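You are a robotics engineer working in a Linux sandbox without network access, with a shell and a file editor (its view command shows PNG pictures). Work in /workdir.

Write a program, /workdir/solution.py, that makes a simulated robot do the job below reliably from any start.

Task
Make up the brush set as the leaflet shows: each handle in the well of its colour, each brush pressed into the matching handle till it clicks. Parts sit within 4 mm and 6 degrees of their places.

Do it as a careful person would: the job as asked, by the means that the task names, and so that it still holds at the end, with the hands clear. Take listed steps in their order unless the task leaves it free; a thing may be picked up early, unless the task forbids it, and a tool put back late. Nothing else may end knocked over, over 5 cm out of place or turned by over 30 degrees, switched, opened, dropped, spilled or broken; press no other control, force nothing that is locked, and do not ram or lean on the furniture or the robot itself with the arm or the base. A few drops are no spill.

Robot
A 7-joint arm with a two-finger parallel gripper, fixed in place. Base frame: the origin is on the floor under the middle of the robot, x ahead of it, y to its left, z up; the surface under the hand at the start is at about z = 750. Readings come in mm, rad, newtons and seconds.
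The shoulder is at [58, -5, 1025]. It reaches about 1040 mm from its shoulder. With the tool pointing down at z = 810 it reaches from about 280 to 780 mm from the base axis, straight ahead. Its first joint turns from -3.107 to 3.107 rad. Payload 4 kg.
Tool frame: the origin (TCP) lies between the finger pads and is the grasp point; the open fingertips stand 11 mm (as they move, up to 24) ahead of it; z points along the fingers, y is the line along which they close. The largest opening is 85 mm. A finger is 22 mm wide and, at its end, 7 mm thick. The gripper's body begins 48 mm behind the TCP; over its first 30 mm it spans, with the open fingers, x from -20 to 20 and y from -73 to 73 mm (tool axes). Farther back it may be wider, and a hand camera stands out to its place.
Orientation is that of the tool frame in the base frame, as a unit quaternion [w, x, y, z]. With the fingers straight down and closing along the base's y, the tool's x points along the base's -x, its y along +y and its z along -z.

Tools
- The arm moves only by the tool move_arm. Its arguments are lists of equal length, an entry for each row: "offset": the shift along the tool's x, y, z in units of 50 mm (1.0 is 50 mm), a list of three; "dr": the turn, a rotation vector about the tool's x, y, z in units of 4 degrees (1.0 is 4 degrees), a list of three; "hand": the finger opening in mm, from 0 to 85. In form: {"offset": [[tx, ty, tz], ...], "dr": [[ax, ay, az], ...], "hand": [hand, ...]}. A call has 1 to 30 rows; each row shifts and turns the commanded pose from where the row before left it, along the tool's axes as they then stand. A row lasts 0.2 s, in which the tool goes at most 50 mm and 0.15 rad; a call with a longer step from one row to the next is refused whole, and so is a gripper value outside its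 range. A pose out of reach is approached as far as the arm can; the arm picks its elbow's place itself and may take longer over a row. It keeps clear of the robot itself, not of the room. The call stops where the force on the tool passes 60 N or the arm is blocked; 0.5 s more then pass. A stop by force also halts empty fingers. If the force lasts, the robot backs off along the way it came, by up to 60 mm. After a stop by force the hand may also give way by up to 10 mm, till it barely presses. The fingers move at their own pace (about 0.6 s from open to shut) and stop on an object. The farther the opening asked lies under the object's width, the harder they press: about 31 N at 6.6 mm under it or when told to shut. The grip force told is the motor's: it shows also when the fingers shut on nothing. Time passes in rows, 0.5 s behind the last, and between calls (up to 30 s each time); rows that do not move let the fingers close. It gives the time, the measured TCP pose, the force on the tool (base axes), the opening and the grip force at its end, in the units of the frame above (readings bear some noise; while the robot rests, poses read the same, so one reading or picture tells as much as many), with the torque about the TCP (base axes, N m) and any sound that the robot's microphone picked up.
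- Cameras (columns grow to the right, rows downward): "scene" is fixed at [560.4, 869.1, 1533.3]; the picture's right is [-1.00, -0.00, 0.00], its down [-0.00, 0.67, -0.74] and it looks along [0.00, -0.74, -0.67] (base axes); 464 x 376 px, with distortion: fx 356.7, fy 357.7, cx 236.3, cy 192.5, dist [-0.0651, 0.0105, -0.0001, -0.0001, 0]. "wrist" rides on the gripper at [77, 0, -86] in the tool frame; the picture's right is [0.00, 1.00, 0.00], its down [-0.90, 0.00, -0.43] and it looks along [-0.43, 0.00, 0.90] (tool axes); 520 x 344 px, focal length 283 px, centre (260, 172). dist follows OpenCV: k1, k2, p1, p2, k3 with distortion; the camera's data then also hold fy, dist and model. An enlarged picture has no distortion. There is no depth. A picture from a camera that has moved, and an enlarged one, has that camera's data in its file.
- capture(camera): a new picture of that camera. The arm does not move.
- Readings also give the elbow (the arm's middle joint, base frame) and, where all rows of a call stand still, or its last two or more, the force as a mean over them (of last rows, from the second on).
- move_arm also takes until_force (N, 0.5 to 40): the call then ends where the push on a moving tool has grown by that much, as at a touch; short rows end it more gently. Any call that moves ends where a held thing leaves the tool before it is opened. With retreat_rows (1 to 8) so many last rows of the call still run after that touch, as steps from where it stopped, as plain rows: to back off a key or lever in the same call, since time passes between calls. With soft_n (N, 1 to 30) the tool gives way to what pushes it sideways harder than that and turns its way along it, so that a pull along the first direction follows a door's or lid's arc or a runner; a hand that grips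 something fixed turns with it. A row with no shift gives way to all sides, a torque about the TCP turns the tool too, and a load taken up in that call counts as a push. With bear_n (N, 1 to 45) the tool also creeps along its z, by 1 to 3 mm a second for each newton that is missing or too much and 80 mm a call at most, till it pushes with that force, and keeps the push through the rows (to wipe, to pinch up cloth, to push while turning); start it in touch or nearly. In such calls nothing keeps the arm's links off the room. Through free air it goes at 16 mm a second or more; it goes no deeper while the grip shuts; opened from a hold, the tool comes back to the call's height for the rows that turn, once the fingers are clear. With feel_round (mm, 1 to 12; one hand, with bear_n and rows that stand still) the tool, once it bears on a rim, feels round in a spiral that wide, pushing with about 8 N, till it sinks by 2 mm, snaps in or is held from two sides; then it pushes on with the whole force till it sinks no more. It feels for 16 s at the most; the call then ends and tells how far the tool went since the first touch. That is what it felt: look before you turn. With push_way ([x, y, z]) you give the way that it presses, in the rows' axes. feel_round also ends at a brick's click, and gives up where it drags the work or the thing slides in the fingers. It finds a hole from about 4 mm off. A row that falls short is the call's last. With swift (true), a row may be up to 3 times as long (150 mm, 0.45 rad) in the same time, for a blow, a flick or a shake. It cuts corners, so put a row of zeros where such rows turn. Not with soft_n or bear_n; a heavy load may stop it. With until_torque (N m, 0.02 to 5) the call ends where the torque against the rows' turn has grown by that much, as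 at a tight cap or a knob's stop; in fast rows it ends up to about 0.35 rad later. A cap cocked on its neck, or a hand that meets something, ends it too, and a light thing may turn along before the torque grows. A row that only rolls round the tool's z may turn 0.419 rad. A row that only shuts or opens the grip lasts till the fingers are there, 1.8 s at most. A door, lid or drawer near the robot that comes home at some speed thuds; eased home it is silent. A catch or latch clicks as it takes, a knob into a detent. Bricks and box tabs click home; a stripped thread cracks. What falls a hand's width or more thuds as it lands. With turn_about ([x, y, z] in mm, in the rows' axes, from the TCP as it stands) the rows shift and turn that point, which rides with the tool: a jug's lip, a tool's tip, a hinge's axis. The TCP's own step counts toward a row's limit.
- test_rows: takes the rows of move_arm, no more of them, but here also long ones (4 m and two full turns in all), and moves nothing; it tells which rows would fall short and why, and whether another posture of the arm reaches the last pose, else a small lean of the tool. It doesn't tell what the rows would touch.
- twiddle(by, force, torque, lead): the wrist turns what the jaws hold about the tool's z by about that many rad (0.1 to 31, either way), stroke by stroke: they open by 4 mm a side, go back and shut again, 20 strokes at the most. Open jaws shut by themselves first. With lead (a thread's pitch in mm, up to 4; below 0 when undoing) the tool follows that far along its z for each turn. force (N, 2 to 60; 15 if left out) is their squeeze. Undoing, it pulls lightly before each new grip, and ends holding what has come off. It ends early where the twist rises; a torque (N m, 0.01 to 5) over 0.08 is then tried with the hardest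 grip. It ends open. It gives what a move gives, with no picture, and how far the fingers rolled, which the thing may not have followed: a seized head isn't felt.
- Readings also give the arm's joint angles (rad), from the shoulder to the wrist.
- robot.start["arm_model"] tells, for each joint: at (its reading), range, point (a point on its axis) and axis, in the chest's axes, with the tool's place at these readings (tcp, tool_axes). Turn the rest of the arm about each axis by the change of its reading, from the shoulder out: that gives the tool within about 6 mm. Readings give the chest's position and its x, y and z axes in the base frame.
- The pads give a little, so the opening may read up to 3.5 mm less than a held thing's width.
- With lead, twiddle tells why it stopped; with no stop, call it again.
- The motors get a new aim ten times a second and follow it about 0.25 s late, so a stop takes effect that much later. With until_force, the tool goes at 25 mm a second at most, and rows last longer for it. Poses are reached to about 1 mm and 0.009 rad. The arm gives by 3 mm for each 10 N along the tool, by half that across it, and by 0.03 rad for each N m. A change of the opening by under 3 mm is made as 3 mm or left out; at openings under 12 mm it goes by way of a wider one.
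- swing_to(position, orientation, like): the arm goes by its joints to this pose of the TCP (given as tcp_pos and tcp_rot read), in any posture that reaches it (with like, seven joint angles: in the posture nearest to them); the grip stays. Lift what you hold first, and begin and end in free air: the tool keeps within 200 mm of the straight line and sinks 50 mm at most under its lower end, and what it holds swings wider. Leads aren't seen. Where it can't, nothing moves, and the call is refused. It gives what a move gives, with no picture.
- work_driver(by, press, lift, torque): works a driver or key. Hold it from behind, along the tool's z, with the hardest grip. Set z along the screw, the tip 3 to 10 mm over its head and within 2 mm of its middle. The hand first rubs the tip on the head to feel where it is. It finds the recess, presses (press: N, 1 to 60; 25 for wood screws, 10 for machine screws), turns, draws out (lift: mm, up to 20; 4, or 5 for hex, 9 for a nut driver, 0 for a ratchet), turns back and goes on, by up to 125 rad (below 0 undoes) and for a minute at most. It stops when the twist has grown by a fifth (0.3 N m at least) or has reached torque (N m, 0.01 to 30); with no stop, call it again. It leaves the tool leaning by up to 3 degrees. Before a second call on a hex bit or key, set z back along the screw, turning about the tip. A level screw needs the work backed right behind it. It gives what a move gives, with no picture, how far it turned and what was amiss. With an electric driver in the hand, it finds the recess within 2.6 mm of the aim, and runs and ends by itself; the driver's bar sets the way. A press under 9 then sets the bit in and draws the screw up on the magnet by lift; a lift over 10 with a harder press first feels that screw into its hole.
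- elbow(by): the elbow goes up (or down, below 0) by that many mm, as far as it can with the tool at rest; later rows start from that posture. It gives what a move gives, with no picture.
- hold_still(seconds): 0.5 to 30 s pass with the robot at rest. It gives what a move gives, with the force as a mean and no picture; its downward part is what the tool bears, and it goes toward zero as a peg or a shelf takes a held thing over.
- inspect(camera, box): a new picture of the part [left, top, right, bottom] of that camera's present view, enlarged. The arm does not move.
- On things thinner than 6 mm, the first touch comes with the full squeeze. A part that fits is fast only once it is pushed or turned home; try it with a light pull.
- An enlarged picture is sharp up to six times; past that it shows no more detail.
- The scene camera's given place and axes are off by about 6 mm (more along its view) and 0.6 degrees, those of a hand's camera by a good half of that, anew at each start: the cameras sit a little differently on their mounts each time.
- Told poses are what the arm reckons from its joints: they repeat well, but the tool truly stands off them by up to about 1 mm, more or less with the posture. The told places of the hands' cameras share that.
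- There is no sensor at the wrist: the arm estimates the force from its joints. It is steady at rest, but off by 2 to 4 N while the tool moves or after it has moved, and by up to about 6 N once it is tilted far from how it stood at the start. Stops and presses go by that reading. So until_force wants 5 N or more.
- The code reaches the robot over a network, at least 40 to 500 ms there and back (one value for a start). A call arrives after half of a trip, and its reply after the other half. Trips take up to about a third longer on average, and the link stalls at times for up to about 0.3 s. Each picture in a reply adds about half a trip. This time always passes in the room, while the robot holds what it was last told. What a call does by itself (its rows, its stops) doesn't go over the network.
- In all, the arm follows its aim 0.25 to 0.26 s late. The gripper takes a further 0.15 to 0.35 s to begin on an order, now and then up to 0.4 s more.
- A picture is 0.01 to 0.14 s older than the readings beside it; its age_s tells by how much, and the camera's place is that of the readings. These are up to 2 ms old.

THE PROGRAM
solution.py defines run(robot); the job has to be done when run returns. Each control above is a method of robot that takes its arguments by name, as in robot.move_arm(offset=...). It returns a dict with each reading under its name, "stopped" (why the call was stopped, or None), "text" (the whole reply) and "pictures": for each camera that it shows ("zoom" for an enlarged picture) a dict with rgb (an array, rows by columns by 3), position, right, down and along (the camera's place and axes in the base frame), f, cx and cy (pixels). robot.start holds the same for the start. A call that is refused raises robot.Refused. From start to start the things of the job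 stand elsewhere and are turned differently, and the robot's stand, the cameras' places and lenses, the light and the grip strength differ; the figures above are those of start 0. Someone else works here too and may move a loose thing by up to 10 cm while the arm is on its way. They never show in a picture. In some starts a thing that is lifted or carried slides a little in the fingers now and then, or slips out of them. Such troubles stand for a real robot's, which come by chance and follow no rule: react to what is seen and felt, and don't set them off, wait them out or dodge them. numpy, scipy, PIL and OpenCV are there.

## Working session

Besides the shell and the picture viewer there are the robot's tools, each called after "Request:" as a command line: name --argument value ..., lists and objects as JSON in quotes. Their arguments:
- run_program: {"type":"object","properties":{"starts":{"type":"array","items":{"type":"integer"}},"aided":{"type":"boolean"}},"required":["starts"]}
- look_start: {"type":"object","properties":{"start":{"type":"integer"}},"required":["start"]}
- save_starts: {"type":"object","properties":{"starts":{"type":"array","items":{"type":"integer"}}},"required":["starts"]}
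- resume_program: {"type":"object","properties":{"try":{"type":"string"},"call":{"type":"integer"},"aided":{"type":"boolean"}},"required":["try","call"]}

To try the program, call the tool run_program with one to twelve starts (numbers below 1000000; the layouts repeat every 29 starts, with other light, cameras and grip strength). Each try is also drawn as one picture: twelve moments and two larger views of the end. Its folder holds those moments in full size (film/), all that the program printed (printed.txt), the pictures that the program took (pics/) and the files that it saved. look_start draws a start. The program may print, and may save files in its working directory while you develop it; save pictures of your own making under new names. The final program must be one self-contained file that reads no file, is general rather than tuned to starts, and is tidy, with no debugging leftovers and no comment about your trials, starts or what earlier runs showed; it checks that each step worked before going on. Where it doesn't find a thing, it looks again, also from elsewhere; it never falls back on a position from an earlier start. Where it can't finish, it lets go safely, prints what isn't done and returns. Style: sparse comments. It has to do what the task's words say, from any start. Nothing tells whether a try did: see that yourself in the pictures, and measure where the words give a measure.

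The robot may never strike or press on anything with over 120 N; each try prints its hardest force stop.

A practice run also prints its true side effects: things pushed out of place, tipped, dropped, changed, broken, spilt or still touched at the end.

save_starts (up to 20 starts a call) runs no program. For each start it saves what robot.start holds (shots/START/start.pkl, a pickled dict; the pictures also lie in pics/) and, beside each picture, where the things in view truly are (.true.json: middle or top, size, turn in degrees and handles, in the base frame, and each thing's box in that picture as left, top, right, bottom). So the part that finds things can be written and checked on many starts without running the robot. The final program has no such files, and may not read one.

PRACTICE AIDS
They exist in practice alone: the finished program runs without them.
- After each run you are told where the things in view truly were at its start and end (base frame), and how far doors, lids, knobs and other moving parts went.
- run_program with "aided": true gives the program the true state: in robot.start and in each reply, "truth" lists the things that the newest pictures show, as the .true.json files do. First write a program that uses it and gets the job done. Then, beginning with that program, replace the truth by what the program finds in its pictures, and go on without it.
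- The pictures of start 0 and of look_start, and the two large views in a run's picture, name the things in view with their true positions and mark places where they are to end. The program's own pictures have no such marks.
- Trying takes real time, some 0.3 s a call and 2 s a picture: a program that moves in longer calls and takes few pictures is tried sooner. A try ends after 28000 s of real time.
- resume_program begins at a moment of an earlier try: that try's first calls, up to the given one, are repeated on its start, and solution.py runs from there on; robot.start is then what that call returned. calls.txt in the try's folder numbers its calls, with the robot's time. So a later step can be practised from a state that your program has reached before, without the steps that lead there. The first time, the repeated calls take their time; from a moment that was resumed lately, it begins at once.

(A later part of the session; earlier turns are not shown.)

View /workdir/tmp/m.png

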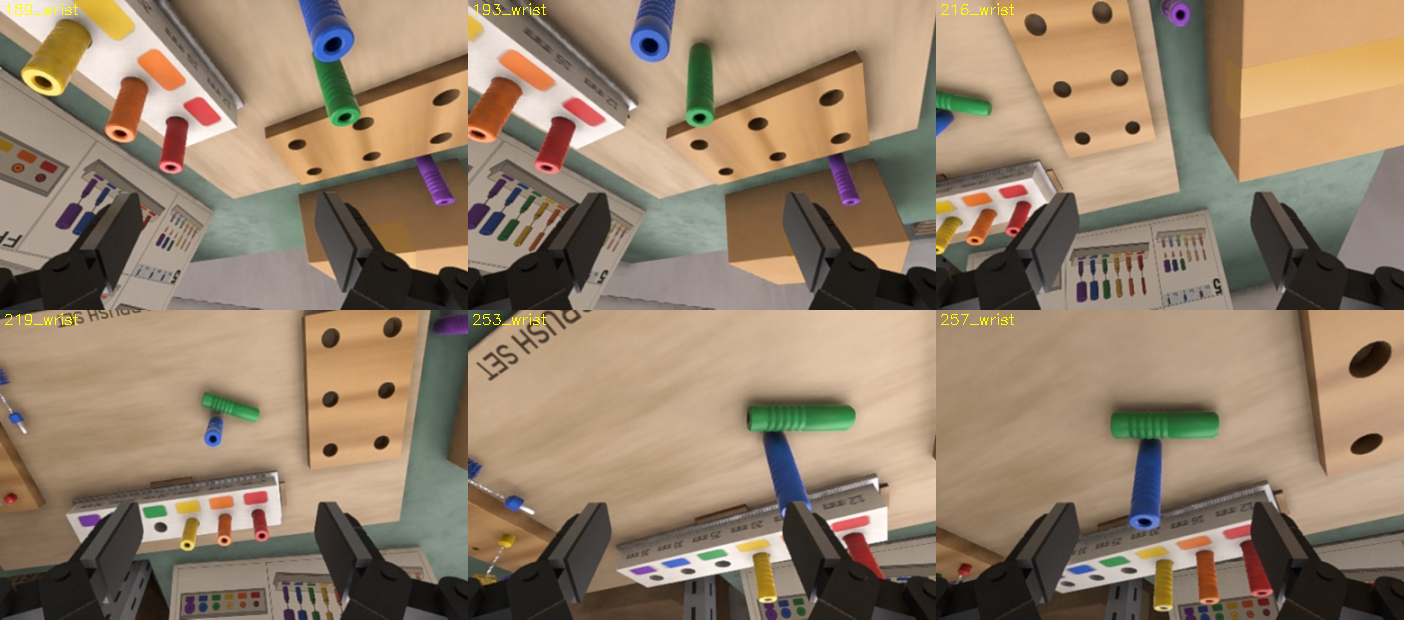

